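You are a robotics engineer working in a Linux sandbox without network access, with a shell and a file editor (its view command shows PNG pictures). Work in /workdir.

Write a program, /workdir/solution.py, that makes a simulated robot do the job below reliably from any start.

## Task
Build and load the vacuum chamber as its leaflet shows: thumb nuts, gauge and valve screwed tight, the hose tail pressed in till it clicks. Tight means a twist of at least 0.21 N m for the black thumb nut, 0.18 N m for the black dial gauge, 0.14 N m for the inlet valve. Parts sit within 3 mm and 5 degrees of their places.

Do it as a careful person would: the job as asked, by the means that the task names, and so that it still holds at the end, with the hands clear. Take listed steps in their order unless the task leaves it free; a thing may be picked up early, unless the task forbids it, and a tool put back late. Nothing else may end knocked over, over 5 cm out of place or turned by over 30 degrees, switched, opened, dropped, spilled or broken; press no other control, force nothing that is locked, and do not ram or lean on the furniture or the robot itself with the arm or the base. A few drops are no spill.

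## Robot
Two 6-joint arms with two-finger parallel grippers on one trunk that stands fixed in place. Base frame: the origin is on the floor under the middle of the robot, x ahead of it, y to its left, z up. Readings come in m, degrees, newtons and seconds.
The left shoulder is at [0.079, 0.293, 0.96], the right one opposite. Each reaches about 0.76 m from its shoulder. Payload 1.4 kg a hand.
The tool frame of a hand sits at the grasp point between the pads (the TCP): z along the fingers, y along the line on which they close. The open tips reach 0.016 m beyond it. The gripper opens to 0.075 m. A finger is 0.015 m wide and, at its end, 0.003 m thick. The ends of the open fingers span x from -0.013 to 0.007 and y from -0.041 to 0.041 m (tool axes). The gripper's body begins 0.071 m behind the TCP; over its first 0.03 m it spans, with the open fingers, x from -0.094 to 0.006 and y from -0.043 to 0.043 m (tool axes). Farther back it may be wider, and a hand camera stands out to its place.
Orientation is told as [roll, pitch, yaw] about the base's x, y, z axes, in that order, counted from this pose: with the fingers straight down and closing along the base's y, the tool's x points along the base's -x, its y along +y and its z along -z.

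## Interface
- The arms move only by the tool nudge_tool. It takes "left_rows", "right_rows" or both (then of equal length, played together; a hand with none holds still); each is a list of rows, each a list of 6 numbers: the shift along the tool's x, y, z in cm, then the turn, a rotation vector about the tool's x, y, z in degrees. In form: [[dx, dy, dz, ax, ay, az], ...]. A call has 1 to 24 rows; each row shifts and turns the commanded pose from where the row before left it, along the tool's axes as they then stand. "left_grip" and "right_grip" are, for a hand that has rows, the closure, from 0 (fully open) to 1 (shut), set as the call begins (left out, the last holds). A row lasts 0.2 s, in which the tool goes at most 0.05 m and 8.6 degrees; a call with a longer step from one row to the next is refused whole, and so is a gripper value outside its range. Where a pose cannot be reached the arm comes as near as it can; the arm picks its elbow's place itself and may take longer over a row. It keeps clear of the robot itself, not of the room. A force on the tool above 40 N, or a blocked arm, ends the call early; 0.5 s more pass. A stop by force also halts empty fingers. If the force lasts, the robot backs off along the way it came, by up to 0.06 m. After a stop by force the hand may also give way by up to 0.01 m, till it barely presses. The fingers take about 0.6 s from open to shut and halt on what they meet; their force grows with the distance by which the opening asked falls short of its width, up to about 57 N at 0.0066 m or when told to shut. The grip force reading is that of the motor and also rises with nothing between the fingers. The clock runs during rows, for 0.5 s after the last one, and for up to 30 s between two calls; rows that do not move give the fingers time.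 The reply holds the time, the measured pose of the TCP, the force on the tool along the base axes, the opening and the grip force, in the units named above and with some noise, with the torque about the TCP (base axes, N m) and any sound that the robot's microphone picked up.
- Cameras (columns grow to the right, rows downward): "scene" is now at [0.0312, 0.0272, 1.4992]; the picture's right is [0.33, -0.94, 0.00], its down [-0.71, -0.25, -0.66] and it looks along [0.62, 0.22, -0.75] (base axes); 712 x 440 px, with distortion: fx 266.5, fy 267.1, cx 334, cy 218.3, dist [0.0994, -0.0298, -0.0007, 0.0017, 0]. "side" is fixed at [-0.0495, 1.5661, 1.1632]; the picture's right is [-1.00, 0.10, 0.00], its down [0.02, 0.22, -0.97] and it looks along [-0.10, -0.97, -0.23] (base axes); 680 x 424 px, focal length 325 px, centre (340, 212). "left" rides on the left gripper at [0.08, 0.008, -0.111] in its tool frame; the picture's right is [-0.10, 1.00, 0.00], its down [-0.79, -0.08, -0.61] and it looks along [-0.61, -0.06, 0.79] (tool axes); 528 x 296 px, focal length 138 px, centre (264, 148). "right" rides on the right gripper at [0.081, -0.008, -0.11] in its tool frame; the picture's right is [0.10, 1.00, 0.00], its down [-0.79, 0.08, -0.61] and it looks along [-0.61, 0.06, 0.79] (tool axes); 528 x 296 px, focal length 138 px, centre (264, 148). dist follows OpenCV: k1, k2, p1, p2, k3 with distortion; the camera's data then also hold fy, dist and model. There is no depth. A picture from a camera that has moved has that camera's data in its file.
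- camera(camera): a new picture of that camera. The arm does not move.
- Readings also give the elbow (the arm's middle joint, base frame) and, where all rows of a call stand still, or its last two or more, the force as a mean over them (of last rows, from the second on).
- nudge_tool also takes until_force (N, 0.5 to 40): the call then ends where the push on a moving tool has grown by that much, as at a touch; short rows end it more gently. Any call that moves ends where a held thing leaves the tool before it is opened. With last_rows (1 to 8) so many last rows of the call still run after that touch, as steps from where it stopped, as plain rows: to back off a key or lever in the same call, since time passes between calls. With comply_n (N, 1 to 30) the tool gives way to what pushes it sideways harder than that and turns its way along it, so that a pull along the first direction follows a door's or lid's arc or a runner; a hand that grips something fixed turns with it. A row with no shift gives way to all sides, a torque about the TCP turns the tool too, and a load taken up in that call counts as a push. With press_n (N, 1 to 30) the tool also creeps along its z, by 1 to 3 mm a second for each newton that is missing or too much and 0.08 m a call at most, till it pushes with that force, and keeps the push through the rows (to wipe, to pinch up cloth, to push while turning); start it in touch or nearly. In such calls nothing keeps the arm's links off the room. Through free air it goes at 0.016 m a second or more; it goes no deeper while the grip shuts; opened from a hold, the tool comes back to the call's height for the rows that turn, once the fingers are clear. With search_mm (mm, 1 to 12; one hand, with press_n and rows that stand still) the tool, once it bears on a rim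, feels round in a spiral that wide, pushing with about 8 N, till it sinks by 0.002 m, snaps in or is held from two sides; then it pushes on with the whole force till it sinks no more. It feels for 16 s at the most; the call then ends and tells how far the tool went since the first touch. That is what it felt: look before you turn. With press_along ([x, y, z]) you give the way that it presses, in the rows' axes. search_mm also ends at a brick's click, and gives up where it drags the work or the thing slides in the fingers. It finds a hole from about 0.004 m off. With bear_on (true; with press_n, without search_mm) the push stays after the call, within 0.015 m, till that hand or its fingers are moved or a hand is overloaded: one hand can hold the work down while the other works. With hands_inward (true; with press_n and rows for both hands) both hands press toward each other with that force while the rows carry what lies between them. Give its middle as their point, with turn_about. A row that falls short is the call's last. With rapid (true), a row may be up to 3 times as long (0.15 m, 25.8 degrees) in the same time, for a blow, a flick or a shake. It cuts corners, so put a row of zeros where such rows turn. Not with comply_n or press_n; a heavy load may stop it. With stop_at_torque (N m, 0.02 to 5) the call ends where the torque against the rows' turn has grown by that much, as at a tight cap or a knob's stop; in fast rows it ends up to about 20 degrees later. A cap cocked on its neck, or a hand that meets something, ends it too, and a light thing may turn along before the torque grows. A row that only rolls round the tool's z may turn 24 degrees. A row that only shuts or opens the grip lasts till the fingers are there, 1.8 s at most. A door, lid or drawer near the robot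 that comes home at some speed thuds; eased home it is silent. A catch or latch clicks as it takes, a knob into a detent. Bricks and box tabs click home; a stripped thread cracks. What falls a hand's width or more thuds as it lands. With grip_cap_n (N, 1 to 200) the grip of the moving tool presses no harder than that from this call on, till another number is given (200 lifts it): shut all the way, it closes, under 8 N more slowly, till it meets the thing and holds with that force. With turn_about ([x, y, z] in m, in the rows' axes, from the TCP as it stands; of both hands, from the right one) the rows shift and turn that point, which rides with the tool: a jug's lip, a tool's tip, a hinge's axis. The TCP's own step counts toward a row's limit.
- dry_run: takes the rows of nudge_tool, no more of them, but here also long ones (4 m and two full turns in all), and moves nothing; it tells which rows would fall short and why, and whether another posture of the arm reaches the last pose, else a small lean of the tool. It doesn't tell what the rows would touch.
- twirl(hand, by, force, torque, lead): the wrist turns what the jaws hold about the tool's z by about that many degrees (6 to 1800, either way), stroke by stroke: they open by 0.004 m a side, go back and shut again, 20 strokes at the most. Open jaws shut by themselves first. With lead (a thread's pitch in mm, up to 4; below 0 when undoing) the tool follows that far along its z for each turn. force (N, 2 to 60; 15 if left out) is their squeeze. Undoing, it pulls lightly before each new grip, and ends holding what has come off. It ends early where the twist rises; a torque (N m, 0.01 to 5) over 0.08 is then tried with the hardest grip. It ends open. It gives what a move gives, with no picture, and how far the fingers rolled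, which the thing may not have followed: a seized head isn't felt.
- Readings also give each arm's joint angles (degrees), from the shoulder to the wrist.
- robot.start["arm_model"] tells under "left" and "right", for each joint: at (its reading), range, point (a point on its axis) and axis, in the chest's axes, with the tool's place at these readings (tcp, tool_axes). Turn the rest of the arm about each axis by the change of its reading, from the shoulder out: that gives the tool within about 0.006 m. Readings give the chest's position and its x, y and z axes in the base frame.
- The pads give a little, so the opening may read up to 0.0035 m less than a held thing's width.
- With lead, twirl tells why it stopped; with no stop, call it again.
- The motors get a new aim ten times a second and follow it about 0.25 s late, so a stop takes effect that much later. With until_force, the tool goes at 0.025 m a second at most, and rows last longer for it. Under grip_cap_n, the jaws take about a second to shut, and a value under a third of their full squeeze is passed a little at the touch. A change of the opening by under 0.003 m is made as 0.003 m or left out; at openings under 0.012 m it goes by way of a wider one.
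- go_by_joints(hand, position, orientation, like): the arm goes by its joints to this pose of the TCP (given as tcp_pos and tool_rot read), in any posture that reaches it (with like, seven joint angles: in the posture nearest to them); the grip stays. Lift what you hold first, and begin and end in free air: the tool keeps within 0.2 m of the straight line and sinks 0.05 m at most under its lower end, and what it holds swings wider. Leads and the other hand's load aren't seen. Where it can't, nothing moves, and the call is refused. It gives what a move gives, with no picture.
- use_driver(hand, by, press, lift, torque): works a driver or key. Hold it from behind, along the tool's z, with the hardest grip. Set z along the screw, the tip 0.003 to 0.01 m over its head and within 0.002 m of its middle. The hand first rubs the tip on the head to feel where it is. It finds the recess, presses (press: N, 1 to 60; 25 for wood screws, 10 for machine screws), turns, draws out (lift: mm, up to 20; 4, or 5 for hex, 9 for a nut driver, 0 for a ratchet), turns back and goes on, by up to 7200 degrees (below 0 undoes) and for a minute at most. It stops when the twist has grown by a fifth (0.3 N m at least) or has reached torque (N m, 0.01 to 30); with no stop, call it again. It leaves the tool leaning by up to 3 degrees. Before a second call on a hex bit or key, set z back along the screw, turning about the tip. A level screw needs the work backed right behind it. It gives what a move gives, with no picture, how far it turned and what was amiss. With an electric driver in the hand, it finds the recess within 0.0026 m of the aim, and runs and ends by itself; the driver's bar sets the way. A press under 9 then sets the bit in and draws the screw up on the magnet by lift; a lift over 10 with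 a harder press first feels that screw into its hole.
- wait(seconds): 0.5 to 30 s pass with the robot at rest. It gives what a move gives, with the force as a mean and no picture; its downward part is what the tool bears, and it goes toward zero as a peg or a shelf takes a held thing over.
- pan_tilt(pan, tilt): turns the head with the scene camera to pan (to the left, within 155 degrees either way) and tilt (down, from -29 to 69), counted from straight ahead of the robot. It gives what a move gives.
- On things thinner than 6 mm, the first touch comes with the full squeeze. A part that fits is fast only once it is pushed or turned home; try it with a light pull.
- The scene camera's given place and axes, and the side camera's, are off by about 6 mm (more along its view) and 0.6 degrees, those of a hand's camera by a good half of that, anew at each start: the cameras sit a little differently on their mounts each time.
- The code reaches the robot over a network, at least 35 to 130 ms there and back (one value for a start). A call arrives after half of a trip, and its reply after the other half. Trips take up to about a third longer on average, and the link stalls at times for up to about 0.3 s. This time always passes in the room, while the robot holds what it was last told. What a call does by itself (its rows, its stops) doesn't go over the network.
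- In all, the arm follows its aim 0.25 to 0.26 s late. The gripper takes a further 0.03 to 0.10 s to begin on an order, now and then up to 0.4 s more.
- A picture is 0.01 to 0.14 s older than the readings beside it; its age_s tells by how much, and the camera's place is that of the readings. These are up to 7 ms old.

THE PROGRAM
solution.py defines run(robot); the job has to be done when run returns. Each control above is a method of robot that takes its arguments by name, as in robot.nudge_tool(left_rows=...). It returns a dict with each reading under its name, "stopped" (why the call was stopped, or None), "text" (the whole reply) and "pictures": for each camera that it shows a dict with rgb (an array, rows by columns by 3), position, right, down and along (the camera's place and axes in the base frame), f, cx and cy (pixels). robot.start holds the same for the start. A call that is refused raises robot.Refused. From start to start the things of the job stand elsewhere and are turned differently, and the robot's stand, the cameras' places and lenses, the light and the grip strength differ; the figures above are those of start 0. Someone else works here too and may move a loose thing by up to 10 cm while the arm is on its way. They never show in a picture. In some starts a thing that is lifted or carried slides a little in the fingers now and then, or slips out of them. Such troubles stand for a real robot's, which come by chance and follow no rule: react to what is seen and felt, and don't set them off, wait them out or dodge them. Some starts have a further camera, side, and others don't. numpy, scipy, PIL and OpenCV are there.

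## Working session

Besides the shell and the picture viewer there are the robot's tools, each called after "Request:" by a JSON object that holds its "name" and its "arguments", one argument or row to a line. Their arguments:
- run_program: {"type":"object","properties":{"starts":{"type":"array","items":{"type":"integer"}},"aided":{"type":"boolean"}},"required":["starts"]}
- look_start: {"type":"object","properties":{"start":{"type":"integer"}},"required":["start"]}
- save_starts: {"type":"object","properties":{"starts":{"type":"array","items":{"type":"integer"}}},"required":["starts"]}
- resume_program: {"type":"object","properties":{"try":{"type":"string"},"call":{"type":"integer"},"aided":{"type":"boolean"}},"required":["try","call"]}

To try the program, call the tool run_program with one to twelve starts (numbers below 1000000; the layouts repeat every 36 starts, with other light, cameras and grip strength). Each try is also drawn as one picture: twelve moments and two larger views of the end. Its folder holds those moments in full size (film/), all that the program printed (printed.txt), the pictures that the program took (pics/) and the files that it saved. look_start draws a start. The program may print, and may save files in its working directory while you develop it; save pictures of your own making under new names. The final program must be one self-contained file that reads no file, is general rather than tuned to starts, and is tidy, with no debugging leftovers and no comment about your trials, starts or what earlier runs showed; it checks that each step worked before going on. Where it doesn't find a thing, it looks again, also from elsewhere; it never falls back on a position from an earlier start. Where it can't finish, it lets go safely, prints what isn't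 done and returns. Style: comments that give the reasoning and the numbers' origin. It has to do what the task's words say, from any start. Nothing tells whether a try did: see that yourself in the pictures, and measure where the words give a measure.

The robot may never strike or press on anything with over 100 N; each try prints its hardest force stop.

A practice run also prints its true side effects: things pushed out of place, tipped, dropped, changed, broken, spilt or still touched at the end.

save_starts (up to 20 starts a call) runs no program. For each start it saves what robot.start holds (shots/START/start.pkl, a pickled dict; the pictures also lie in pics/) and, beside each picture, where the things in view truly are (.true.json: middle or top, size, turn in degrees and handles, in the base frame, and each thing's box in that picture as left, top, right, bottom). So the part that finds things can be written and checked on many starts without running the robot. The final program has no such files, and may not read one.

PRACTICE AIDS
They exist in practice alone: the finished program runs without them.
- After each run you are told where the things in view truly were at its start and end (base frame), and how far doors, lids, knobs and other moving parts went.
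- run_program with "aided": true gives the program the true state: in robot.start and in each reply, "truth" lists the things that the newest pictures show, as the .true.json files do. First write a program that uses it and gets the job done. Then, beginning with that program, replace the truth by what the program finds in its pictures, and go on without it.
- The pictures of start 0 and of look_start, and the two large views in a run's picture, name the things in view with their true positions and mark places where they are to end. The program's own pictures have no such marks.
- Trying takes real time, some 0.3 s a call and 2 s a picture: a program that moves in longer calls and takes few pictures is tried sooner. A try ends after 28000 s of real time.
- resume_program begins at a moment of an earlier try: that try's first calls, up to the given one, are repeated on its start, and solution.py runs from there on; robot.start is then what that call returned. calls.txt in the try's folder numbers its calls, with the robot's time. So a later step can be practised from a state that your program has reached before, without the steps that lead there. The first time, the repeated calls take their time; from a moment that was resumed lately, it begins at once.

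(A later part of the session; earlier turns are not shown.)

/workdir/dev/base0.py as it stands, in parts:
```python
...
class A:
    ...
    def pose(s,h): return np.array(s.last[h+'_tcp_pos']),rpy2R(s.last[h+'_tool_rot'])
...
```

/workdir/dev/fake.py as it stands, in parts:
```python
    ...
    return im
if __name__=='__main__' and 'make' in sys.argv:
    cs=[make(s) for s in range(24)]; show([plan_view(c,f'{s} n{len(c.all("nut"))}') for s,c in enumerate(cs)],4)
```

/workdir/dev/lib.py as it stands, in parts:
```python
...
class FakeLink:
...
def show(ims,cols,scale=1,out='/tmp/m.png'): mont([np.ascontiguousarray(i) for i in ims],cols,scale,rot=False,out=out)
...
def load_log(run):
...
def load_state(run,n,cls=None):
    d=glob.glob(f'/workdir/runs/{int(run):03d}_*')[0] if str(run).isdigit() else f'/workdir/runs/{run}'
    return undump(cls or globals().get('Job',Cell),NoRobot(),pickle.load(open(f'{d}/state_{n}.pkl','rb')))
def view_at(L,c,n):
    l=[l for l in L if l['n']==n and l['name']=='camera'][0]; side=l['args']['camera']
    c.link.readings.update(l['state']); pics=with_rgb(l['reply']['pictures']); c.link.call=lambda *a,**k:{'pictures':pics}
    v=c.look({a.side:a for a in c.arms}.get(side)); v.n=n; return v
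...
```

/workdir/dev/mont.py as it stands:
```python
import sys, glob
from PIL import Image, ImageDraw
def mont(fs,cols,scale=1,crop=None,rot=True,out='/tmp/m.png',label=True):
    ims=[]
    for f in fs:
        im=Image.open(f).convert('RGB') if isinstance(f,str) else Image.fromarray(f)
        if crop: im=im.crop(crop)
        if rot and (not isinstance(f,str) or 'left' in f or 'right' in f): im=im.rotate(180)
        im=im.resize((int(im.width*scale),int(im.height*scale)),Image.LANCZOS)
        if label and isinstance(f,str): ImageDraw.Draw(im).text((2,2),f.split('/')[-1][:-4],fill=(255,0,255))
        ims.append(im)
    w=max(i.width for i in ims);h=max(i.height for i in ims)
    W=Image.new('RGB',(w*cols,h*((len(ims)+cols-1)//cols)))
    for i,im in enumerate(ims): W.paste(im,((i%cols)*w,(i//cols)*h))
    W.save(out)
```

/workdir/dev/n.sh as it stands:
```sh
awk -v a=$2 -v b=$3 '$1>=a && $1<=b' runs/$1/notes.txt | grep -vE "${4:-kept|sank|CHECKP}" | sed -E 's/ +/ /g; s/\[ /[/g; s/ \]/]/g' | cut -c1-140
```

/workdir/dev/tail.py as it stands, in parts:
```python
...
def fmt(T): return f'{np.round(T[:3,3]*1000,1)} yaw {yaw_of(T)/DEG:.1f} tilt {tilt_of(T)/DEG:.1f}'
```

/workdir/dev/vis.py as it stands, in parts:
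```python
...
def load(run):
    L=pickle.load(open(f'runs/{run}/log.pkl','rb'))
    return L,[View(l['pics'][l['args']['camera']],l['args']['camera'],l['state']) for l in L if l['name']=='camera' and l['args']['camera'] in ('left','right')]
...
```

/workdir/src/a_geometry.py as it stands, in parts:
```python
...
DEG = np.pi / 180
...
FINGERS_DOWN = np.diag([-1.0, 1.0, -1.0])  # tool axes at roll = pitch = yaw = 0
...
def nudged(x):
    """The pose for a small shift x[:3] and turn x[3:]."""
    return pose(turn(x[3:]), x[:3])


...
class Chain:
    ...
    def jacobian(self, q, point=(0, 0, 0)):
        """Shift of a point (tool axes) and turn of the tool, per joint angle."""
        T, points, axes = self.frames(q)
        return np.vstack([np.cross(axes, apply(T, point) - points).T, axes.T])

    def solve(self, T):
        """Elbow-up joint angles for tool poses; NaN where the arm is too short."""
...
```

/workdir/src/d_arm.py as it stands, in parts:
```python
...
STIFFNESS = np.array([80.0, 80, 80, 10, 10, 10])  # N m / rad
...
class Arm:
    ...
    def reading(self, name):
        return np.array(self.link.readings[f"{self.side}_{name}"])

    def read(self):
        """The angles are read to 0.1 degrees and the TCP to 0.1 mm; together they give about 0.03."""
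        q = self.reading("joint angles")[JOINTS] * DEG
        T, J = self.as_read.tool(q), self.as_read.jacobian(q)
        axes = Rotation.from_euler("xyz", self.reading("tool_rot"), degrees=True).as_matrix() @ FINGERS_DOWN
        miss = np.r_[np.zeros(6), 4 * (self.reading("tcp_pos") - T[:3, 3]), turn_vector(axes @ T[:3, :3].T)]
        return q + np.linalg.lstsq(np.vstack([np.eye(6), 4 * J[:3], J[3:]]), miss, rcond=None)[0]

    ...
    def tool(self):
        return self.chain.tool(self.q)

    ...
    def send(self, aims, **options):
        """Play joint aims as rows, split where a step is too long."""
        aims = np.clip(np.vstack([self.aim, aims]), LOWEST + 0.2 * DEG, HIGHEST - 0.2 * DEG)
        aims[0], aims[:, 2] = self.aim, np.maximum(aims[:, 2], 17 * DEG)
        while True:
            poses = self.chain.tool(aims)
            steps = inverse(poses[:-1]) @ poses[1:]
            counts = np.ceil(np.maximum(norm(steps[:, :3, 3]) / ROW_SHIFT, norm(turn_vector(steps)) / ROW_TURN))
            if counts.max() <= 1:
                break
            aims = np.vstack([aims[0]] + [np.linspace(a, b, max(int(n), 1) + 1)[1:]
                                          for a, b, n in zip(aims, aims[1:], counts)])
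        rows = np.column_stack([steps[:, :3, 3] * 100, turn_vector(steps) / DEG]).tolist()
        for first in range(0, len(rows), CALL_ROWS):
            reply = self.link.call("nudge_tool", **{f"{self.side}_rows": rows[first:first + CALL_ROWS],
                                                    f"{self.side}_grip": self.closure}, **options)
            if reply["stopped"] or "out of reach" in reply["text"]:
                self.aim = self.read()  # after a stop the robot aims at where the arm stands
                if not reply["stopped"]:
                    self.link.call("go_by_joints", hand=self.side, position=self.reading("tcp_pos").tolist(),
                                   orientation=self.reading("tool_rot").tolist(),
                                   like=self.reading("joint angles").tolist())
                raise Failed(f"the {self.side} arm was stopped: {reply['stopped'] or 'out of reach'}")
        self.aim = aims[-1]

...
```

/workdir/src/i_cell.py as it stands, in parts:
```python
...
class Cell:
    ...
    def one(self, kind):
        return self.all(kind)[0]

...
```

```bash
cd /workdir && cat dev/lib.py dev/tail.py dev/lined.py dev/moves.py | cut -c1-220
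```

```text
"""dev: loads src/*.py into one namespace and adds offline helpers"""
import glob, pickle, sys, os, json
sys.path.insert(0,'/workdir/dev')
for _f in sorted(glob.glob('/workdir/src/*.py')): exec(compile(open(_f).read(),_f,'exec'))
from mont import mont
np.set_printoptions(precision=3,suppress=True,linewidth=170)
def read_tool(s,h): return pose(Rotation.from_euler('xyz',s[h+'_tool_rot'],degrees=True).as_matrix()@FINGERS_DOWN,s[h+'_tcp_pos'])
def draw(v,items,scale=3,boxsize=None,centre=None,masked=True,rot=False,col=(255,0,255)):
    im=cv2.resize(v.rgb,None,fx=scale,fy=scale,interpolation=cv2.INTER_CUBIC); U=[np.zeros((0,2))]
    for m,T in items:
        o=Outline(v,m,T,[i for i in items if i[0] is not m and not isinstance(i[0][0],Wire)],masked); U.append(o.at)
        for u in (o.at+.5)*scale-.5: cv2.circle(im,(int(round(u[0])),int(round(u[1]))),0 if scale<4 else 1,col,-1)
    if boxsize is not None:
        U=np.vstack(U); c=v.project(np.array(centre)) if centre is not None else (U.min(0)+U.max(0))/2 if len(U) else v.middle
        bw,bh=(boxsize,boxsize) if np.isscalar(boxsize) else boxsize
        x0=int(np.clip(c[0]*scale-bw/2,0,im.shape[1]-bw)); y0=int(np.clip(c[1]*scale-bh/2,0,im.shape[0]-bh)); im=im[y0:y0+bh,x0:x0+bw]
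    return np.ascontiguousarray(im[::-1,::-1] if rot else im)
def shape_fit(views,poses,make,P,free,reach=1.5,iters=4,spread=(1,1,1,.2,.2,.2),masked=True,others=(),quiet=False):
    """shape parameters (mm) and one pose per view, each held toward its start"""
    P0=list(poses); W=np.diag(1/(np.array(spread)*np.repeat([MM,DEG],3))**2)
    for it in range(iters):
        nf=len(free); H=np.zeros((nf,nf)); bb=np.zeros(nf); st=[]; ss=0;sw=0
        for v,To,Tp in zip(views,poses,P0):
            mk=(lambda P: make(P,v)) if make.__code__.co_argcount==2 else make
            o=Outline(v,mk(P),To,others,masked); eye=inverse(o.to_camera)[:3,3]; Js=[]
            if len(o.at)<6: st.append((np.zeros((6,6)),np.zeros((6,nf)),np.zeros(6))); continue
            for k in free:
                X2=np.vstack([c for s in mk({**P,k:P[k]+1e-4}) for c in s.curves(eye)])[:,:3]
                Js.append(((o.pixels(X2[o.shown])-o.at)*o.normals).sum(1)/1e-4 if len(X2)==len(o.shown) else np.zeros(len(o.at)))
            Js=np.stack(Js,1); d,w=o.measure(reach); w=o.weights*w/(1+(d/(reach*.5))**2)**2/.25; J=o.jacobian(); back=inverse(To)@Tp
            A=np.linalg.inv(J.T@(J*w[:,None])+W); B=J.T@(Js*w[:,None]); c=J.T@(w*d)+W@np.r_[back[:3,3],turn_vector(back)]
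            H+=Js.T@(Js*w[:,None])-B.T@A@B; bb+=Js.T@(w*d)-B.T@A@c; st.append((A,B,c)); ss+=(w*d*d).sum(); sw+=w.sum()
        x=np.linalg.solve(H+np.eye(nf)*.3,bb)
        P={**P,**{k:P[k]+dx for k,dx in zip(free,x)}}; poses=[To@nudged(A@(c-B@x)) for To,(A,B,c) in zip(poses,st)]
    if not quiet: print({k:round(float(P[k]),2) for k in free},'rms',round(np.sqrt(ss/sw),3))
    return P,poses
def ortho(V,To,z,ext,res=.25,centre=(0,0),mode='median',hide=None):
    xs=np.arange(-ext,ext,res)+res/2; X=np.stack(np.meshgrid(xs+centre[0],-xs+centre[1]),-1); X=np.dstack([X,np.full(X.shape[:2],z)])*MM; out=[]
    for k,v in enumerate(V):
        T=To[k] if isinstance(To,list) else To
        uv=v.project(apply(T,X)); im=sample(v.rgb,uv).astype(np.float32); im[~v.usable(uv)]=np.nan; out.append(im)
    import warnings; warnings.simplefilter('ignore')
    return np.nan_to_num((np.nanmedian if mode=='median' else np.nanmean)(out,0)).clip(0,255).astype(np.uint8)
def ticks(im,x0,y1,res,step=10):
    h,w=im.shape[:2]; im=np.ascontiguousarray(im)
    for x in np.arange(np.ceil(x0/step)*step,x0+w*res,step): u=int((x-x0)/res); cv2.line(im,(u,0),(u,8),(255,0,255)); cv2.putText(im,f'{x:.0f}',(u-8,20),0,.35,(255,0,255))
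    for y in np.arange(np.floor(y1/step)*step,y1-h*res,-step): u=int((y1-y)/res); cv2.line(im,(0,u),(8,u),(255,0,255)); cv2.putText(im,f'{y:.0f}',(10,u+4),0,.35,(255,0,255))
    return im
class FakeLink:
    def __init__(s,start): s.readings=dict(start); s.pic=None
    def call(s,name,**k): return {'pictures':s.pic}
def replay(run,start=None):
    """arms and views of a logged run"""
    L=pickle.load(open(f'/workdir/runs/{run}/log.pkl','rb'))
    st=L[0]['start'] if 'start' in L[0] else pickle.load(open(f'/workdir/shots/{start}/start.pkl','rb'))
    link=FakeLink(st); arms={h:Arm(link,h) for h in ('left','right')}; V=[]
    for i,l in enumerate(L):
        if l['name']=='camera':
            c=l['args']['camera']; link.readings.update(l['state']); link.pic=l['pics']
            V.append(arms[c].look() if c in arms else View(l['pics'][c])); V[-1].index=i; V[-1].state=l['state']
    return L,arms,V
def load1():
    """start 1 close-ups (009) and base views (006), bundle adjusted"""
    L,arms,V=replay('009_start1',1); L6,_,V6=replay('006_start1',1)
    cal,P,P6=pickle.load(open('/workdir/runs/009_start1/cal.pkl','rb'))
    for h in arms: arms[h].offsets,arms[h].mount=cal[h]
    for v,T in zip(V+V6,P+P6): v.T=T
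    return arms,V,V6
def sideview(v,T,xr,zr,res=.25,y=0,step=None):
    """picture resampled on the plane y=const of frame T (mm)"""
    xs=np.arange(xr[0],xr[1],res)+res/2; zs=np.arange(zr[1],zr[0],-res)-res/2
    X,Z=np.meshgrid(xs,zs); P=np.dstack([X,0*X+y,Z])*MM
    uv=v.project(apply(T,P)); im=sample(v.rgb,uv); im[~v.usable(uv)]=0
    return ticks(im,xr[0],zr[1],res,step or (10 if res<.6 else 50))
def facing(v,x,y,z=.74):
    """frame at (x,y,z) whose -y points to the camera"""
    d=np.array([x,y])-v.T[:2,3]; return flat(x,y,z,np.arctan2(d[1],d[0])-np.pi/2)
def top(V,T,z,ext,res=.25,centre=(0,0),mode='median'): return ticks(ortho(V,T,z,ext,res,centre,mode),centre[0]-ext,centre[1]+ext,res)
def show(ims,cols,scale=1,out='/tmp/m.png'): mont([np.ascontiguousarray(i) for i in ims],cols,scale,rot=False,out=out)
def nearest(V,p,n,margin=12):
    vs=[v for v in V if v.arm and v.usable(v.project(np.array(p))+np.array([[0,0],[margin,0],[-margin,0],[0,margin],[0,-margin]])).all()]
    return sorted(vs,key=lambda v:apply(inverse(v.T),p)[2])[:n]
def measure_part(V,make,P,T,free,n=12,others=(),h=.01,spread=(4,4,3,.5,.5,3),reaches=(4,3,2,1.5,1.5),masked=True):
    vs=nearest(V,T[:3,3]+h*EZ,n)
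    for i in range(2):
        f=Fit(vs,make(P),T,spread,others,reaches=reaches if i==0 else (2,1.5),start=None if i==0 else f.T)
        P,poses=shape_fit(vs,[f.T]*len(vs),make,P,free,reach=2 if i==0 else 1.5,iters=4,spread=(1,1,1,.2,.2,.2),others=others,quiet=i==0)
    print('  at',f.T[:3,3]*1000,'yaw',yaw_of(f.T)/DEG,'tilt',tilt_of(f.T)/DEG,'match',round(f.match,2),len(vs))
    return P,vs,poses
from PIL import Image
def load_log(run):
    d=glob.glob(f'/workdir/runs/{int(run):03d}_*')[0] if str(run).isdigit() else f'/workdir/runs/{run}'
    L=pickle.load(open(d+'/log.pkl','rb')); state={}
    fs={c:sorted(glob.glob(d+f'/pics/*_{c}.png'),key=lambda f:int(os.path.basename(f).split('_')[0])) for c in ('left','right','scene','side')}
    for l in L:
        state={**state,**l['reply']}; l['state']=state
        for c,p in (l['reply'].get('pictures') or {}).items():
            if fs[c]: p['file']=fs[c].pop(0)
    return L
def with_rgb(pics): return {c:{**p,'rgb':np.array(Image.open(p['file']).convert('RGB'))} for c,p in pics.items() if 'file' in p}
def log_views(L,cal=None):
    link=FakeLink({**L[0]['reply'],'pictures':with_rgb(L[0]['reply']['pictures'])}); arms={h:Arm(link,h) for h in ('left','right')}; V=[]
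    if cal:
        for h in arms: arms[h].offsets,arms[h].mount,arms[h].chain.root=cal[h]
    for l in L:
        if l['name']=='camera':
            c=l['args']['camera']; link.readings.update(l['state']); link.pic=with_rgb(l['reply']['pictures'])
            V.append(arms[c].look() if c in arms else View(link.pic[c])); V[-1].n=l['n']; V[-1].state=l['state']
    return arms,V
KIND={'chamber base':'base','flat black gasket':'black gasket','red rim gasket':'red gasket','clear chamber tube':'tube','white blank cradle':'cradle','steel sinker weight':'sinker','chamber lid':'lid','maple pen blank':
def truth(s):
    out={}
    for f in glob.glob(f'/workdir/shots/{s}/pics/*.true.json'):
        for t in json.load(open(f))['things']:
            k=KIND.get(t['name'],t['name']); T=flat(*t['centre'][:2],t['foot_top_z'][0],t['yaw']*DEG)
            if k=='lid': T=T@flat(0,-.0125,0)
            if not any(norm(T[:3,3]-U[:3,3])<.005 for U in out.get(k,[])): out.setdefault(k,[]).append(T)
    return out
exec(open('/workdir/dev/tail.py').read().replace('Link.call=_call',''))
def note(*a): print(*[f'{x:.2f}' if isinstance(x,float) else x for x in a])
def checkpoint(*a): pass
class NoRobot: start={}
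def load_state(run,n,cls=None):
    d=glob.glob(f'/workdir/runs/{int(run):03d}_*')[0] if str(run).isdigit() else f'/workdir/runs/{run}'
    return undump(cls or globals().get('Job',Cell),NoRobot(),pickle.load(open(f'{d}/state_{n}.pkl','rb')))
def view_at(L,c,n):
    l=[l for l in L if l['n']==n and l['name']=='camera'][0]; side=l['args']['camera']
    c.link.readings.update(l['state']); pics=with_rgb(l['reply']['pictures']); c.link.call=lambda *a,**k:{'pictures':pics}
    v=c.look({a.side:a for a in c.arms}.get(side)); v.n=n; return v
def cams(L): return [(l['n'],l['args']['camera'][0]) for l in L if l['name']=='camera']
def crop(v,p,scale=8,size=(640,480),items=(),rot=True):
    return draw(v,list(items),scale,size,np.array(p),rot=rot)
import pickle, time, traceback, base64, zlib, io
np.set_printoptions(precision=2,suppress=True,linewidth=200)
LOG=[]; NOTES=[]; STATE=None; CALLS=[0]; T0=time.time()
def _slim(r):
    r={k:v for k,v in r.items() if k not in('arm_model',) and not (k=='text' and len(LOG)==0)}
    if r.get('pictures'): r['pictures']={c:{k:v for k,v in p.items() if k!='rgb'} for c,p in r['pictures'].items()}
    return r
def _call(self,name,**arguments):
    if not LOG: LOG.append(dict(name='start',n=CALLS[0],args={},reply=_slim(self.robot.start)))
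    try: reply=getattr(self.robot,name)(**arguments)
    except self.robot.Refused as refusal:
        CALLS[0]+=1; note('REFUSED',name,str(refusal)[:200]); raise Failed(f"{name} was refused: {refusal}") from None
    CALLS[0]+=1; LOG.append(dict(name=name,n=CALLS[0],args=arguments,reply=_slim(reply),wall=time.time()-T0))
    extra=[l for l in reply.get('text','').split('\n') if l and not l.startswith(('clock','left_','right_','chest','head','left joints','right joints'))]
    if extra and name!='camera': note('   ~',' | '.join(extra)[:400])
    self.readings.update(reply); return reply
Link.call=_call
def note(*a):
    NOTES.append(f'{CALLS[0]:4d} '+' '.join(f'{x:.2f}' if isinstance(x,float) else str(x) for x in a))
    with open('notes.txt','a') as f: f.write(NOTES[-1]+'\n')
def save_log(): pickle.dump(LOG,open('log.pkl','wb'))
def guarded(f):
    def run(robot):
        try: f(robot)
        except Exception: note(traceback.format_exc()); print(traceback.format_exc()[-700:])
        finally: note('wall',time.time()-T0,'cpu',time.process_time()); save_log()
    return run
ARM_DEFAULTS={"grasp":None,"corrections":{}}
def dump(cell):
    d={k:v for k,v in cell.__dict__.items() if k not in('link','arms','things','survey_views') and isinstance(v,(int,float,str,list,dict,tuple,np.ndarray,type(None)))}
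    ix=lambda t: None if t is None else cell.things.index(t)
    return dict(cell=d,n=CALLS[0],readings=_slim(cell.link.readings),things=[{k:v for k,v in t.__dict__.items() if k not in('solids','body','corners','bounds','symmetry')} for t in cell.things],
        arms=[{**{k:v for k,v in a.__dict__.items() if k not in('link','chain','as_read','held','grasp')},'root':a.chain.root,'held':ix(a.held),'grasp':getattr(a,'grasp',None) and a.grasp.__dict__} for a in cell.arms])
def checkpoint(cell,label=''):
    pickle.dump(dump(cell),open(f'state_{CALLS[0]}.pkl','wb')); note('CHECKPOINT',label,'wall',round(time.time()-T0),'clock',cell.link.readings.get('clock')); save_log()
def undump(cls,robot,d):
    cell=cls.__new__(cls); cell.__dict__.update(d['cell']); cell.link=Link(robot); cell.link.readings={**d['readings'],**cell.link.readings}; CALLS[0]=d['n']; cell.things=[]; cell.arms=[]
    for t in d['things']: cell.things.append(Thing(t['kind'],t['T'])); cell.things[-1].__dict__.update(t)
    for a in d['arms']:
        a=dict(a); arm=Arm.__new__(Arm); arm.link=cell.link; arm.chain=Chain(a['side']); arm.as_read=Chain(a['side']); arm.chain.root=a.pop('root'); arm.__dict__.update(copy.deepcopy(ARM_DEFAULTS)); arm.__dict__.update(a
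        arm.held=None if a['held'] is None else cell.things[a['held']]
        if a['grasp']: arm.grasp=Grip.__new__(Grip); arm.grasp.__dict__.update(a['grasp'])
        cell.arms.append(arm)
    return cell
def restore(cls,robot):
    return undump(cls,robot,pickle.loads(zlib.decompress(base64.b64decode(STATE)))) if STATE else None
def fmt(T): return f'{np.round(T[:3,3]*1000,1)} yaw {yaw_of(T)/DEG:.1f} tilt {tilt_of(T)/DEG:.1f}'
exec(open('/workdir/dev/lib.py').read())
import re
def lined(run,kinds):
    """(state, views, notes of the pecks that followed) at each line-up"""
    L=load_log(run); N=open(f'/workdir/runs/{run}/notes.txt').read().split('\n')
    for i,l in enumerate(N):
        m=re.match(r' *(\d+) CHECKPOINT lined up (.*) wall',l)
        if m and m[2] in kinds:
            n=int(m[1]); P=[]
            for k in N[i+1:]:
                if 'under' in k: P.append([float(x) for x in re.findall(r'-?\d+\.\d*',k)])
                elif 'anchor' in k or 'CHECKP' in k: break
            c=load_state(run,n); arm=[a for a in c.arms if a.held][0]; C=[x for x in cams(L) if x[0]<=n]
            ns=[C[-2][0],C[-1][0]] if C[-1][1]!=arm.side[0] else [C[-1][0]]
            yield n,c,arm,[view_at(L,c,k) for k in ns],np.array(P),L
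def note(*a): pass
"""python dev/moves.py RUN a b [words]: when things moved (truth)"""
import pickle,sys,numpy as np
L=pickle.load(open(f'/workdir/runs/{sys.argv[1]}/log.pkl','rb')); a,b=int(sys.argv[2]),int(sys.argv[3]); W=sys.argv[4:]; last={}
for l in L:
    out=[]
    for t in l['reply'].get('truth') or []:
        k=t['name']; v=np.r_[t['centre'][:2],t['foot_top_z'][0],t['tilt']/2000]; old=last.setdefault(k,[])
        if not any(np.abs(v-o).max()<.0016 for o in old[-12:]):
            if old and (not W or any(w in k for w in W)): out.append(f"{k.split()[-1]} {np.round(v[:3]*1000).astype(int)} y{t['yaw']:.0f} t{t['tilt']}")
            old.append(v)
    if out and a<=l['n']<=b: print(l['n'],'; '.join(out))
```

```bash
cd /workdir && ls runs/034_start9 | grep -v state_ | head -20; ls runs/034_start9/film; for s in 9 14 16; do echo == $s; grep -n "~" runs/034_start$s/notes.txt | tail -4 | cut -c1-200; done; bash dev/n.sh 034_start9 1385 1420 | head -40
```

```text
calls.txt
film
film.png
log.pkl
notes.txt
pics
printed.txt
solution.py
00_0s.png
01_113s.png
02_178s.png
03_357s.png
04_555s.png
05_934s.png
06_1149s.png
07_1577s.png
08_1946s.png
09_2656s.png
10_3106s.png
11_3360s.png
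== 9
1078:1284    ~ stopped in row 17 (left hand): the held thing left the tool; the commanded pose is now the measured one
== 14
936:1154    ~ stopped in row 11 (left hand): the held thing left the tool; the commanded pose is now the measured one
939:1155    ~ stopped in row 1 (left hand): the held thing left the tool; the commanded pose is now the measured one
1068:1288    ~ stopped in row 9 (left hand): the held thing left the tool; the commanded pose is now the measured one
1119:1330    ~ heard: snap
== 16
986:1225    ~ stopped in row 9 (right hand): the held thing left the tool; the commanded pose is now the measured one
1122:1365    ~ stopped in row 7 (left hand): the held thing left the tool; the commanded pose is now the measured one
1208:1481    ~ stopped in row 19 (left hand): the torque grew by the amount asked; the commanded pose is now the measured one
1254:1525    ~ heard: snap
1386 held [-0.06 -0.01 -0.36] [-0.02 -0.33 0.] 0.68 0.50 8.70
1387 watch 4.37 False [1.5 -154.32 33.67]
1390 anchor left [0.49 -2.47 0.85] [-0.11 0.03 -0.05] 0.83 0.22
1390 target [-0.2 0.1 -0.07] 0.40 0.73
1390 held [-0.17 -0.21 0.15] [-0.13 -8.69 0.01] 0.74 0.51 8.70
1393 anchor left [0.64 -2.21 0.98] [-0.24 0.15 -0.06] 0.80 0.23
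1393 anchor right [1.19 0.16 1.23] [0.11 0.18 -0.08] 0.93 0.12
1393 target [-0.05 -0.06 -0.46] 0.56 0.73
1393 held [-1.44 -0.07 0.68] [0.02 -5.5 0.] 0.65 0.68 8.70
1393 miss [1.31 -0.] -0.02 askew 5.48 above 15.17
1397 anchor left [-0.02 -2.52 0.91] [-0.28 0.24 -0.25] 0.82 0.32
1397 anchor right [1.23 0.13 1.21] [0.1 0.15 -0.07] 0.93 0.12
1397 target [-0. -0.03 -0.42] 0.51 0.68
1397 held [-0.57 -0.25 0.14] [0.09 -5.41 0.] 0.66 0.56 8.70
1397 miss [-0.5 1.01] -0.00 askew 0.27 above 3.55
1400 under 6.85 at [0.7 -0.31 0.] [0.44 -0.09]
1401 down [0.32 -0.22 6.67] [0.01 -0.26 0.07]
1402 press 2 [-0.07 0.03 2.94] [0.15 -0.25 0.03] [0.7 -0.9 2.] 8.70
1403 press 5 [-0.45 0.24 2.11] [0.22 -0.15 0.03] [2. -1.2 3.4] 8.70
1404 press 9 [-0.94 0.67 -0.86] [0.47 0.15 0.03] [-0.8 2. 8.5] 8.70
1405 press 13 [-0.92 0.96 -1.95] [0.81 0.52 0.06] [-1.5 1.6 12.7] 8.70
1406 press 17 [-1.67 1.68 -3.4] [1.22 1.09 0.06] [-2.1 2. 18.4] 8.70
1407 press 21 [-2.73 2.03 -4.84] [1.85 1.73 0.] [-2. 2.1 21.5] 8.70
1408 press 25 [-4.2 3.32 -10.] [2.61 2.71 0.] [-2.4 1.3 23.2] 8.70
1409 press 29 [-5.17 3.62 -11.7] [2.99 3.19 -0.07] [-3.6 2.8 28.3] 8.70
1410 press 33 [-5.64 3.4 -12.39] [3.28 3.51 -0.2] [-3.6 1.6 31.7] 8.70
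1418 wall 12558.53 cpu 196.32
```

```bash
cd /workdir && cat > /tmp/a.py <<'E'
exec(open('/workdir/dev/lib.py').read())
ims=[]
for s in (9,14,16):
    im=np.array(Image.open(sorted(glob.glob(f'/workdir/runs/034_start{s}/film/*.png'))[-1]).convert('RGB')); print(im.shape); 
    f=np.array(Image.open(f'/workdir/runs/034_start{s}/film.png').convert('RGB')); print(f.shape)
    h=f.shape[0]; ims.append(f[int(h*.6):])
im=np.vstack(ims); cv2.imwrite('/tmp/m.png',im[...,::-1]); print(im.shape)
E
rm -f /tmp/m.png; python /tmp/a.py
```

```text
(400, 640, 3)
(1000, 1280, 3)
(400, 640, 3)
(1000, 1280, 3)
(400, 640, 3)
(1000, 1280, 3)
(1200, 1280, 3)
```

View /tmp/m.png

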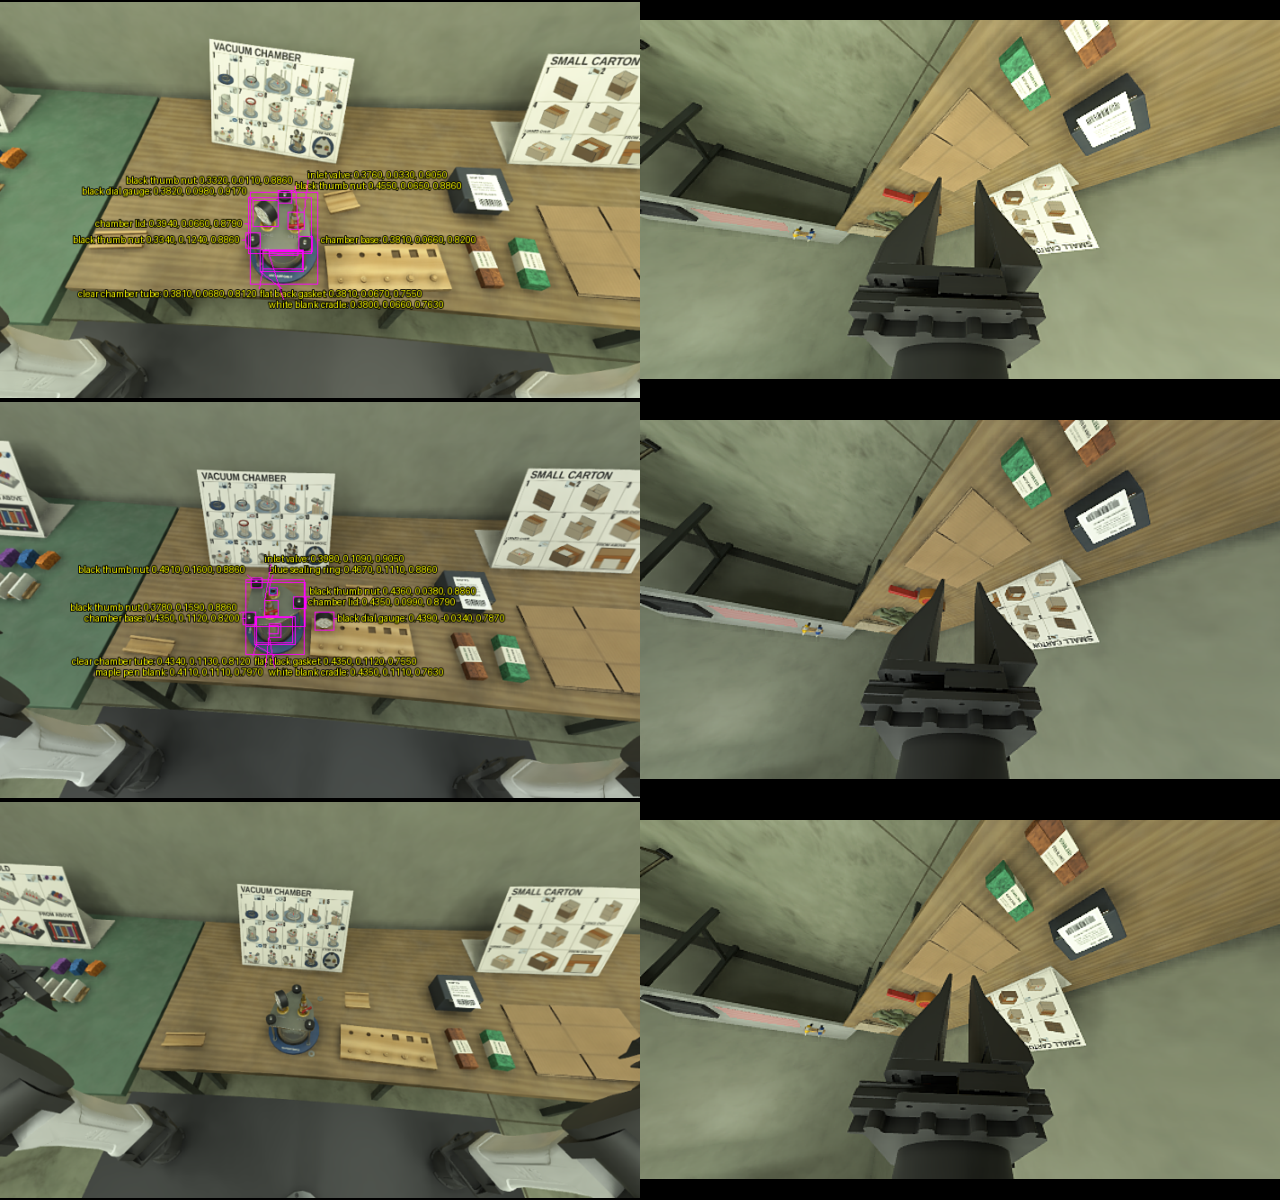

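```bash
cd /workdir && cat > /tmp/a.py <<'E'
import pickle,collections
for s in (9,14,16,6):
    L=pickle.load(open(f'/workdir/runs/034_start{s}/log.pkl','rb')); last={}
    for l in L:
        for t in l['reply'].get('truth') or []: last[t['name']]=(l['n'],t['centre'],t['foot_top_z'],t['yaw'],t['tilt'])
    print(s,len(L))
    for k,v in last.items():
        if any(w in k for w in('tail','valve','gauge','ring','lid')): print('  ',k,v)
E
python /tmp/a.py; echo; bash dev/n.sh 034_start6 1413 1430; echo; bash dev/n.sh 034_start14 1288 1296; echo; bash dev/n.sh 034_start9 296 312
```

```text
9 1419
   chamber lid (1418, [0.394, 0.066, 0.879], [0.871, 0.887], -91.0, 0)
   blue sealing ring (1418, [0.381, 0.098, 0.886], [0.885, 0.888], -47.0, 0)
   black dial gauge (1418, [0.382, 0.098, 0.917], [0.877, 0.957], -130.0, 0)
14 1342
   chamber lid (1341, [0.435, 0.099, 0.879], [0.871, 0.887], -180.0, 0)
   blue sealing ring (1341, [0.467, 0.111, 0.886], [0.885, 0.888], -29.0, 0)
   black dial gauge (1341, [0.439, -0.034, 0.787], [0.747, 0.827], -89.0, 0)
16 1540
   chamber lid (1045, [0.423, 0.052, 0.879], [0.871, 0.888], -94.0, 0)
   blue sealing ring (1045, [0.334, -0.358, 0.767], [0.766, 0.769], -93.0, 0)
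6 1432
   chamber lid (1431, [0.428, -0.015, 0.879], [0.871, 0.887], -85.0, 0)
   blue sealing ring (1430, [0.418, -0.048, 0.886], [0.885, 0.888], -35.0, 0)
   black dial gauge (1431, [0.413, 0.015, 0.917], [0.877, 0.957], -141.0, 0)
   inlet valve (1431, [0.415, -0.052, 0.905], [0.877, 0.932], -46.0, 0)
   push-in hose tail (1431, [0.46, -0.252, 0.769], [0.747, 0.791], -80.0, 0)

1413 anchor right [0.83 -0.4 1.22] [0.23 0.44 -0.16] 0.82 0.35
1413 anchor left [0.69 -0.57 0.31] [-0.21 0.32 -0.01] 0.00 0.00
1413 AFTER gauge True over seat -1.12 yaw -57.30 -0.72 0.86 lid@[0.428, -0.015] z0.871 y-85 t0 nut@[0.372, -0.077] z0.879 y99 t0
1413 PLAN tail right 0.60 24.00 [180. 210.]
1415 anchor right [-2.59 0.85 2.77] [-0.05 0.06 0.05] 0.94 0.49
1415 sight tail [-0.54 0.32 0.01] -0.00 0.73 0.68
1417 anchor right [-2.28 0.33 2.77] [-0.2 0.24 -0.18] 0.95 0.52
1417 sight tail [-0.24 -0.05 0.01] -0.00 0.78 0.69
1424 at grasp [13.33 -0.16 -3.25] [-2.77 3.79 9.16]
1425 opening 0.00 45.7
1425 GAVE UP tail the fingers closed to 0.0 mm on the tail

1288 ~ stopped in row 9 (left hand): the held thing left the tool; the commanded pose is now the measured one
1288 stop the left arm was stopped: stopped in row 9 (left hand): the held thing left the tool; the commanded pose is now the measured one
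1288 step valve 1192.04 lag 42.38 M [0. -0.04 0.03] F [0.1 -1.4 -0.3] off [18.35 -9.89 0.69] open 0.00
1293 anchor left [0.16 -2.25 0.55] [-0.17 0.35 -0.71] 0.81 0.54
1293 anchor right [0.11 -1.37 0.9] [0.24 0.19 -0.36] 0.00 0.00
1293 AFTER valve True over seat -2.02 yaw -12.22 4.61 0.44 lid@[0.435, 0.099] z0.871 y-180 t0 nut@[0.491, 0.16] z0.879 y-113 t0
1293 PLAN gauge left 1.44 12.00 [0. 150.]
1295 anchor left [0.72 -1.77 5.73] [-0.4 0.09 -0.02] 0.83 0.45
1295 sight gauge [0. 0. 0.] 0.00 0.00 0.00
1295 GAVE UP gauge the gauge is not where it was
1295 PLAN tail left 0.66 24.00 [130. 260.]

 297 sight sinker [0.03 0.95 0.19] -0.19 0.87 0.82
 307 at grasp [9.59 -2.23 7.59] [0.26 2.71 0.05]
 308 opening 21.70 33.0
 308 FAILED the fingers closed to 21.7 mm on the sinker
```

```bash
cd /workdir && cat > dev/calls.py <<'E'
"""python dev/calls.py RUN a b"""
import pickle,sys,numpy as np
np.set_printoptions(precision=1,suppress=True,linewidth=200)
L=pickle.load(open(f'/workdir/runs/{sys.argv[1]}/log.pkl','rb')); a,b=int(sys.argv[2]),int(sys.argv[3]); st={}
for l in L:
    st={**st,**l['reply']}
    if a<=l['n']<=b:
        if l['name']!='nudge_tool': print(l['n'],l['name'],l['args']); continue
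        h='left' if 'left_rows' in l['args'] else 'right'; r=np.array(l['args'][h+'_rows'])
        print(l['n'],h[0],len(r),'t',st['clock'],np.array(st[h+'_tcp_pos'])*1000,np.array(st[h+'_joint angles'])[[0,1,3,4,5,6]],'F',np.array(st[h+'_contact_force']),'o',round(st[h+'_opening']*1000,1))
E
python dev/calls.py 034_start6 1414 1425; python dev/calls.py 034_start9 294 308
```

```text
1414 r 19 t 3254.4 [ 472.9 -248.5  814.5] [  6.9  27.9 110.5  15.9  89.9   1.8] F [-2.1  0.   0.2] o 24.0
1415 camera {'camera': 'right'}
1416 r 7 t 3256.7 [ 471.4 -250.3  803.4] [  6.8  27.9 114.3  10.   90.2   1.8] F [-0.2 -0.5 -0.1] o 24.0
1417 camera {'camera': 'right'}
1418 r 2 t 3258.0 [ 469.4 -250.3  804.6] [  6.8  27.9 113.6  11.6  90.1   1. ] F [-2.3  0.3 -0.1] o 24.0
1419 r 2 t 3259.0 [ 468.9 -251.5  806.4] [  6.8  28.  112.8  13.2  90.1  -0.2] F [-1.7 -1.   0.7] o 24.0
1420 r 2 t 3260.0 [ 470.8 -250.7  809.3] [  6.8  28.1 111.7  14.3  89.6  -1.3] F [-2.3 -0.6  0.3] o 24.0
1421 r 2 t 3261.0 [ 472.5 -250.1  812.1] [  6.8  28.2 110.7  15.6  89.4  -2.2] F [-2.3 -0.7  0.2] o 24.0
1422 r 2 t 3262.0 [ 474.9 -249.6  814.2] [  6.9  28.5 109.5  16.6  89.2  -3.2] F [-3.  -0.2  0.6] o 24.0
1423 r 2 t 3263.0 [ 477.5 -249.6  816.7] [  7.   28.7 108.5  17.5  89.2  -4.2] F [-2.7 -0.1 -0.1] o 24.0
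1424 r 14 t 3266.4 [ 468.9 -252.   783.3] [  7.   34.1 107.5  17.5  89.2  -5.3] F [-2.6  0.  -1. ] o 24.0
1425 r 7 t 3268.6 [ 473.9 -251.2  786.5] [  6.9  34.1 107.   17.3  89.   -5.3] F [0.4 1.3 0.3] o 0.0
294 l 20 t 604.7 [324.3 254.9 786.2] [   6.9   14.9  135.6   29.8   71.1 -100.3] F [0.6 0.3 0. ] o 45.6
295 camera {'camera': 'left'}
296 l 7 t 607.0 [328.8 254.2 771.7] [   6.8   17.1  137.5   23.5   70.9 -100. ] F [0.1 2.2 2.3] o 45.6
297 camera {'camera': 'left'}
298 l 2 t 608.3 [328.8 254.2 771.7] [   6.9   17.1  137.5   23.5   70.9 -100. ] F [-0.7  1.2  1.3] o 45.6
299 l 2 t 609.3 [328.9 254.2 771.7] [   6.9   17.1  137.5   23.5   70.9 -100. ] F [-0.9 -1.2  2.7] o 45.6
300 l 2 t 610.3 [328.8 254.1 771.7] [   6.9   17.1  137.5   23.5   70.9 -100. ] F [-0.4  1.4  2.5] o 45.6
301 l 2 t 611.3 [328.8 254.  771.8] [   6.9   17.1  137.5   23.5   70.9 -100. ] F [-0.9  0.4  2.1] o 45.6
302 l 2 t 612.5 [328.9 253.5 771.9] [  7.   17.1 137.5  23.5  70.9 -99.9] F [-0.3 -1.   2.2] o 45.6
303 l 2 t 613.6 [328.9 253.7 771.8] [   7.    17.1  137.5   23.5   70.9 -100. ] F [-0.9 -0.6  1.3] o 45.6
304 l 9 t 616.0 [328.7 254.  770.1] [   6.9   17.9  136.8   24.3   70.9 -100. ] F [-1.2  0.1 13.5] o 45.6
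305 l 9 t 618.4 [329.  254.3 769.1] [   6.8   18.8  135.8   25.4   70.9 -100. ] F [-1.  -0.7 15.8] o 45.6
306 l 9 t 620.9 [329.3 253.6 768. ] [  7.   20.  134.1  27.2  71.  -99.9] F [ 0.8  0.5 19.7] o 45.6
307 l 8 t 623.1 [329.6 253.2 767. ] [  7.   21.7 132.1  29.5  71.  -99.8] F [ 1.6 -0.5 21.3] o 45.6
308 l 7 t 626.1 [325.  254.8 767.2] [  7.   21.5 132.2  30.5  71.1 -99.4] F [ 0.2 -0.2 17.3] o 21.7
```

```bash
cd /workdir && bash dev/n.sh 034_start9 290 297; bash dev/n.sh 034_start9 308 330; python dev/moves.py 034_start9 280 330; cat > /tmp/a.py <<'E'
exec(open('/workdir/dev/lib.py').read())
L=load_log('034_start9'); ns=sorted(int(f.split('_')[-1][:-4]) for f in glob.glob('/workdir/runs/034_start9/state_*.pkl')); n=max(k for k in ns if k<295)
c=load_state('034_start9',n); print(fmt(c.one('sinker').T), c.front)
ims=[view_at(L,c,k).rgb[::-1,::-1] for k in (295,297)]
show(ims,2,1.5)
E
rm -f /tmp/m.png; python /tmp/a.py
```

```text
 293 anchor right [-0.88 1.15 1.83] [0.43 0.49 -0.08] 0.93 0.70
 293 anchor left [0.24 -3.41 0.55] [-0.38 0.49 -0.46] 0.60 0.44
 293 SITS blank [-0.04 -0.68 -2.05] [-0.16 -1.15 -0.44] 0.90 0.59
 293 PLAN sinker left 1.15 18.00 [180. 0.]
 295 sight sinker [-1.24 -0.06 0.2] 0.13 0.93 0.93
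 297 sight sinker [0.03 0.95 0.19] -0.19 0.87 0.82
 308 opening 21.70 33.0
 308 FAILED the fingers closed to 21.7 mm on the sinker
 318 located sinker [319.9 252.7 740.] yaw 79.6 tilt 0.0 0.82
 318 PLAN sinker left 1.18 18.00 [180. 0.]
 321 sight sinker [-1.2 -1.32 0.33] -0.45 0.83 0.93
 323 sight sinker [9.84 -0.93 0.33] 0.14 0.72 0.93
 326 at grasp [-0.77 -0.11 -0.54] [-1.39 -2.04 0.32]
 327 opening 29.80 31.1
 329 held [0.32 -0.27 -0.6] [0.11 0.41 0.22] 0.72 0.64 29.80
282 blank [383  47 778] y1 t2
286 blank [380  44 770] y1 t2
287 blank [380  44 766] y1 t3
288 blank [380  43 757] y1 t1
310 weight [324 252 740] y-101 t0
322 weight [329 251 740] y-101 t0
328 weight [329 251 763] y-101 t0
330 weight [383  66 862] y-91 t1
[319.3 252.9 740. ] yaw 73.6 tilt 0.0 0.2640000000000001
```

View /tmp/m.png

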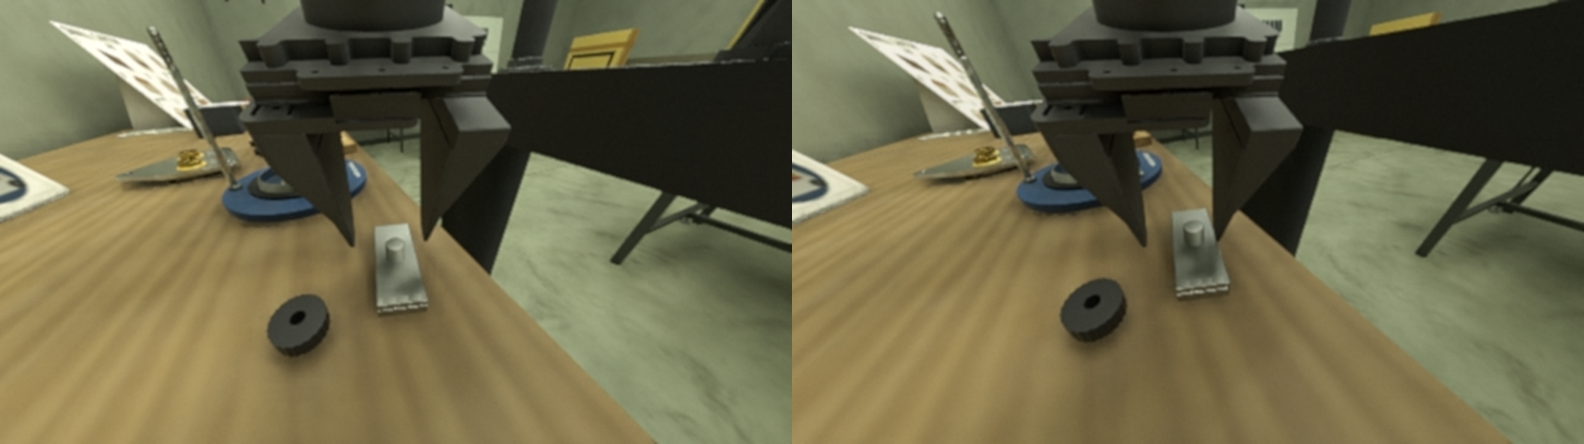

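```bash
cd /workdir && cat > dev/aimerr.py <<'E'
exec(open('/workdir/dev/lib.py').read())
def aims(run):
    L=pickle.load(open(f'/workdir/runs/{run}/log.pkl','rb')); st=dict(L[0]['reply']); link=FakeLink(st); A={}
    for h in('left','right'):
        a=Arm.__new__(Arm); a.link=link; a.side=h; a.as_read=a.chain=Chain(h); a.T=a.chain.tool(a.read()); A[h]=a
    for l in L[1:]:
        link.readings.update(l['reply'])
        if l['name']=='go_by_joints': a=A[l['args']['hand']]; a.T=pose(Rotation.from_euler('xyz',l['args']['orientation'],degrees=True).as_matrix()@FINGERS_DOWN,l['args']['position'])
        if l['name']!='nudge_tool': continue
        h='left' if 'left_rows' in l['args'] else 'right'; a=A[h]
        for r in l['args'][h+'_rows']: a.T=a.T@nudged(np.array(r)*np.repeat([.01,DEG],3))
        q=a.read(); stop=bool(l['reply']['stopped'])
        if stop: a.T=a.chain.tool(q)
        w=np.r_[a.reading('contact_force'),a.reading('moment')]
        est=q-w@a.chain.jacobian(q)/STIFFNESS
        yield l['n'],h,q,a.chain.solve(a.T),est,stop
if __name__=='__main__':
    R=list(aims(sys.argv[1])); a,b=int(sys.argv[2]),int(sys.argv[3])
    for h in('left','right'):
        E=np.array([(r[4]-r[3])/DEG for r in R if r[1]==h and r[0]<290]); D=np.array([(r[3]-r[2])/DEG for r in R if r[1]==h and r[0]<290]); print(h,'median',np.median(E,0),'mad',1.48*np.median(abs(E-np.median(E,0)),0),'vs',D.std(0))
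    np.set_printoptions(precision=1)
    for n,h,q,aim,est,stop in R:
        if a<=n<=b: print(n,h[0],(aim-q)/DEG,(est-aim)/DEG,'STOP'*stop)
E
python dev/aimerr.py 034_start9 290 304;  python dev/aimerr.py 034_start6 1400 1424
```

```text
left median [-0.16 -0.15  0.3  -0.21  0.01 -0.01] mad [0.2  0.39 0.34 1.13 0.84 0.24] vs [1.33 0.54 1.27 4.32 3.68 1.68]
right median [ 0.08  0.05  0.23 -0.31  0.1   0.07] mad [0.19 0.52 0.36 1.66 0.61 0.24] vs [0.14 0.61 0.48 0.4  0.37 0.3 ]
290 r [-0.1 -0.3 -0.1 -0.  -0.2 -0.1] [-0.1  0.3  0.1  0.1  0.8  0.1] 
291 r [-0.  -0.5  0.1 -0.  -0.   0.2] [-0.   0.3 -0.4 -2.2 -0.2 -0.4] 
294 l [ 0.3 -0.1 -0.2 -0.1 -0.   0.6] [-0.2  0.2  0.4  0.7 -0.5 -0.5] 
296 l [ 0.3  0.2 -0.2 -0.6 -0.2  0.4] [ 0.1  0.2  0.4  0.3 -2.1 -0.5] 
298 l [ 0.1  0.1 -0.3 -0.5 -0.1  0.3] [ 0.1  0.   0.2 -0.8 -0.9 -0.7] 
299 l [ 0.2  0.1 -0.3 -0.5 -0.   0.3] [-0.4  0.3  0.4 -0.4  1.4 -0.4] 
300 l [ 0.2  0.1 -0.3 -0.5 -0.   0.3] [ 0.1  0.3  0.4 -0.4 -1.2 -0.6] 
301 l [ 0.2  0.1 -0.3 -0.5 -0.   0.3] [-0.1  0.2  0.2 -0.8 -0.  -0.4] 
302 l [ 0.1  0.1 -0.3 -0.5 -0.   0.3] [-0.3  0.3  0.5  0.3  1.1 -0.2] 
303 l [ 0.2  0.  -0.3 -0.5  0.2  0.4] [-0.3  0.1  0.2 -0.7  0.3 -0.7] 
304 l [ 0.3  2.1  0.4 -1.1 -0.1  0.3] [-0.3 -0.   0.6 -1.4  0.6 -1. ] 
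left median [-0.07  0.01  0.19 -0.16 -0.07  0.12] mad [0.27 0.65 0.38 1.49 0.89 0.26] vs [1.76 0.67 1.26 4.23 4.22 1.68]
right median [ 0.01  0.1   0.04 -0.26 -0.02  0.12] mad [0.19 0.4  0.37 1.42 0.71 0.31] vs [0.13 0.47 0.42 0.45 0.27 0.32]
1400 r [ 0.2  2.3 -1.   1.7  1.5  1.4] [-0.1 -1.8  0.8 -4.9 -2.2 -0.8] 
1401 r [ 0.4  2.  -0.7  1.   1.   1.1] [ 0.1 -1.4  0.7 -3.5 -2.9 -0.7] 
1402 r [-0.1  0.  -0.1 -0.4  0.6  0.3] [ 0.2  0.3  0.4  1.6 -1.2 -0.8] 
1403 r [-0.1 -0.1 -0.2 -0.4  0.8  0.2] [-0.1 -0.2 -0.2 -1.  -0.3 -0.3] 
1404 r [ 0.2  1.9 -1.   1.9  1.1  1.3] [ 0.  -1.7  0.9 -4.  -2.1 -0.4] 
1405 r [ 0.2  1.8 -0.7  1.2  0.9  1. ] [ 0.2 -1.5  0.4 -5.  -1.6 -0.4] 
1406 r [ 0.   0.  -0.2 -0.4  0.7  0.3] [-0.   0.2  0.3  1.4 -0.5 -0.6] 
1407 r [-0.1  0.  -0.3 -0.4  0.8  0.4] [-0.  -0.4 -0.3 -2.2 -0.5 -0.7] 
1408 r [ 0. -0. -0.  0.  0. -0.] [ 0.1  0.6  0.5  1.7  0.3 -1.4] STOP
1409 r [-0.  -0.1 -0.2 -0.4  0.9  0.6] [ 0.3  0.3  0.3  0.3 -0.8 -1.9] 
1410 r [-0.  -0.  -0.2 -0.4  0.9  1.6] [ 0.1 -0.   0.1 -0.4 -1.3 -1.6] 
1411 r [ 0.1 -0.3 -0.1 -0.1  0.9  1.8] [-0.  -0.1 -0.4 -1.4 -1.  -1.7] 
1414 r [-0.3 -1.6  3.3 -1.4  1.2  2. ] [ 0.3  1.5 -3.8 -1.4 -1.1 -2. ] 
1416 r [-0.1 -1.3  2.6 -0.9  1.4  2.2] [ 0.2  1.2 -2.7  0.5 -1.8 -1.8] 
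1418 r [-0.3 -1.   2.4 -1.9  1.2  1.2] [ 0.1  0.6 -3.  -1.4 -0.9 -1.3] 
1419 r [-0.2 -1.   2.5 -1.9  1.1  1.5] [ 0.5  1.  -2.9 -0.6 -1.8 -1.6] 
1420 r [-0.2 -1.1  2.7 -1.5  1.2  1.4] [ 0.3  0.9 -3.3 -1.6 -1.5 -1.4] 
1421 r [-0.3 -1.   2.7 -1.6  1.1  1.2] [ 0.4  0.9 -3.3 -1.5 -1.6 -1.1] 
1422 r [-0.3 -1.3  2.8 -1.4  1.2  1.3] [ 0.3  1.1 -3.5 -2.6 -1.1 -1.6] 
1423 r [-0.3 -1.1  2.7 -1.2  1.1  1.3] [ 0.3  0.9 -3.4 -2.3 -1.  -1.6] 
1424 r [-0.2 -2.   2.6 -0.9  1.2  1.5] [ 0.1  1.5 -3.5 -2.7 -0.9 -1.8] 
```

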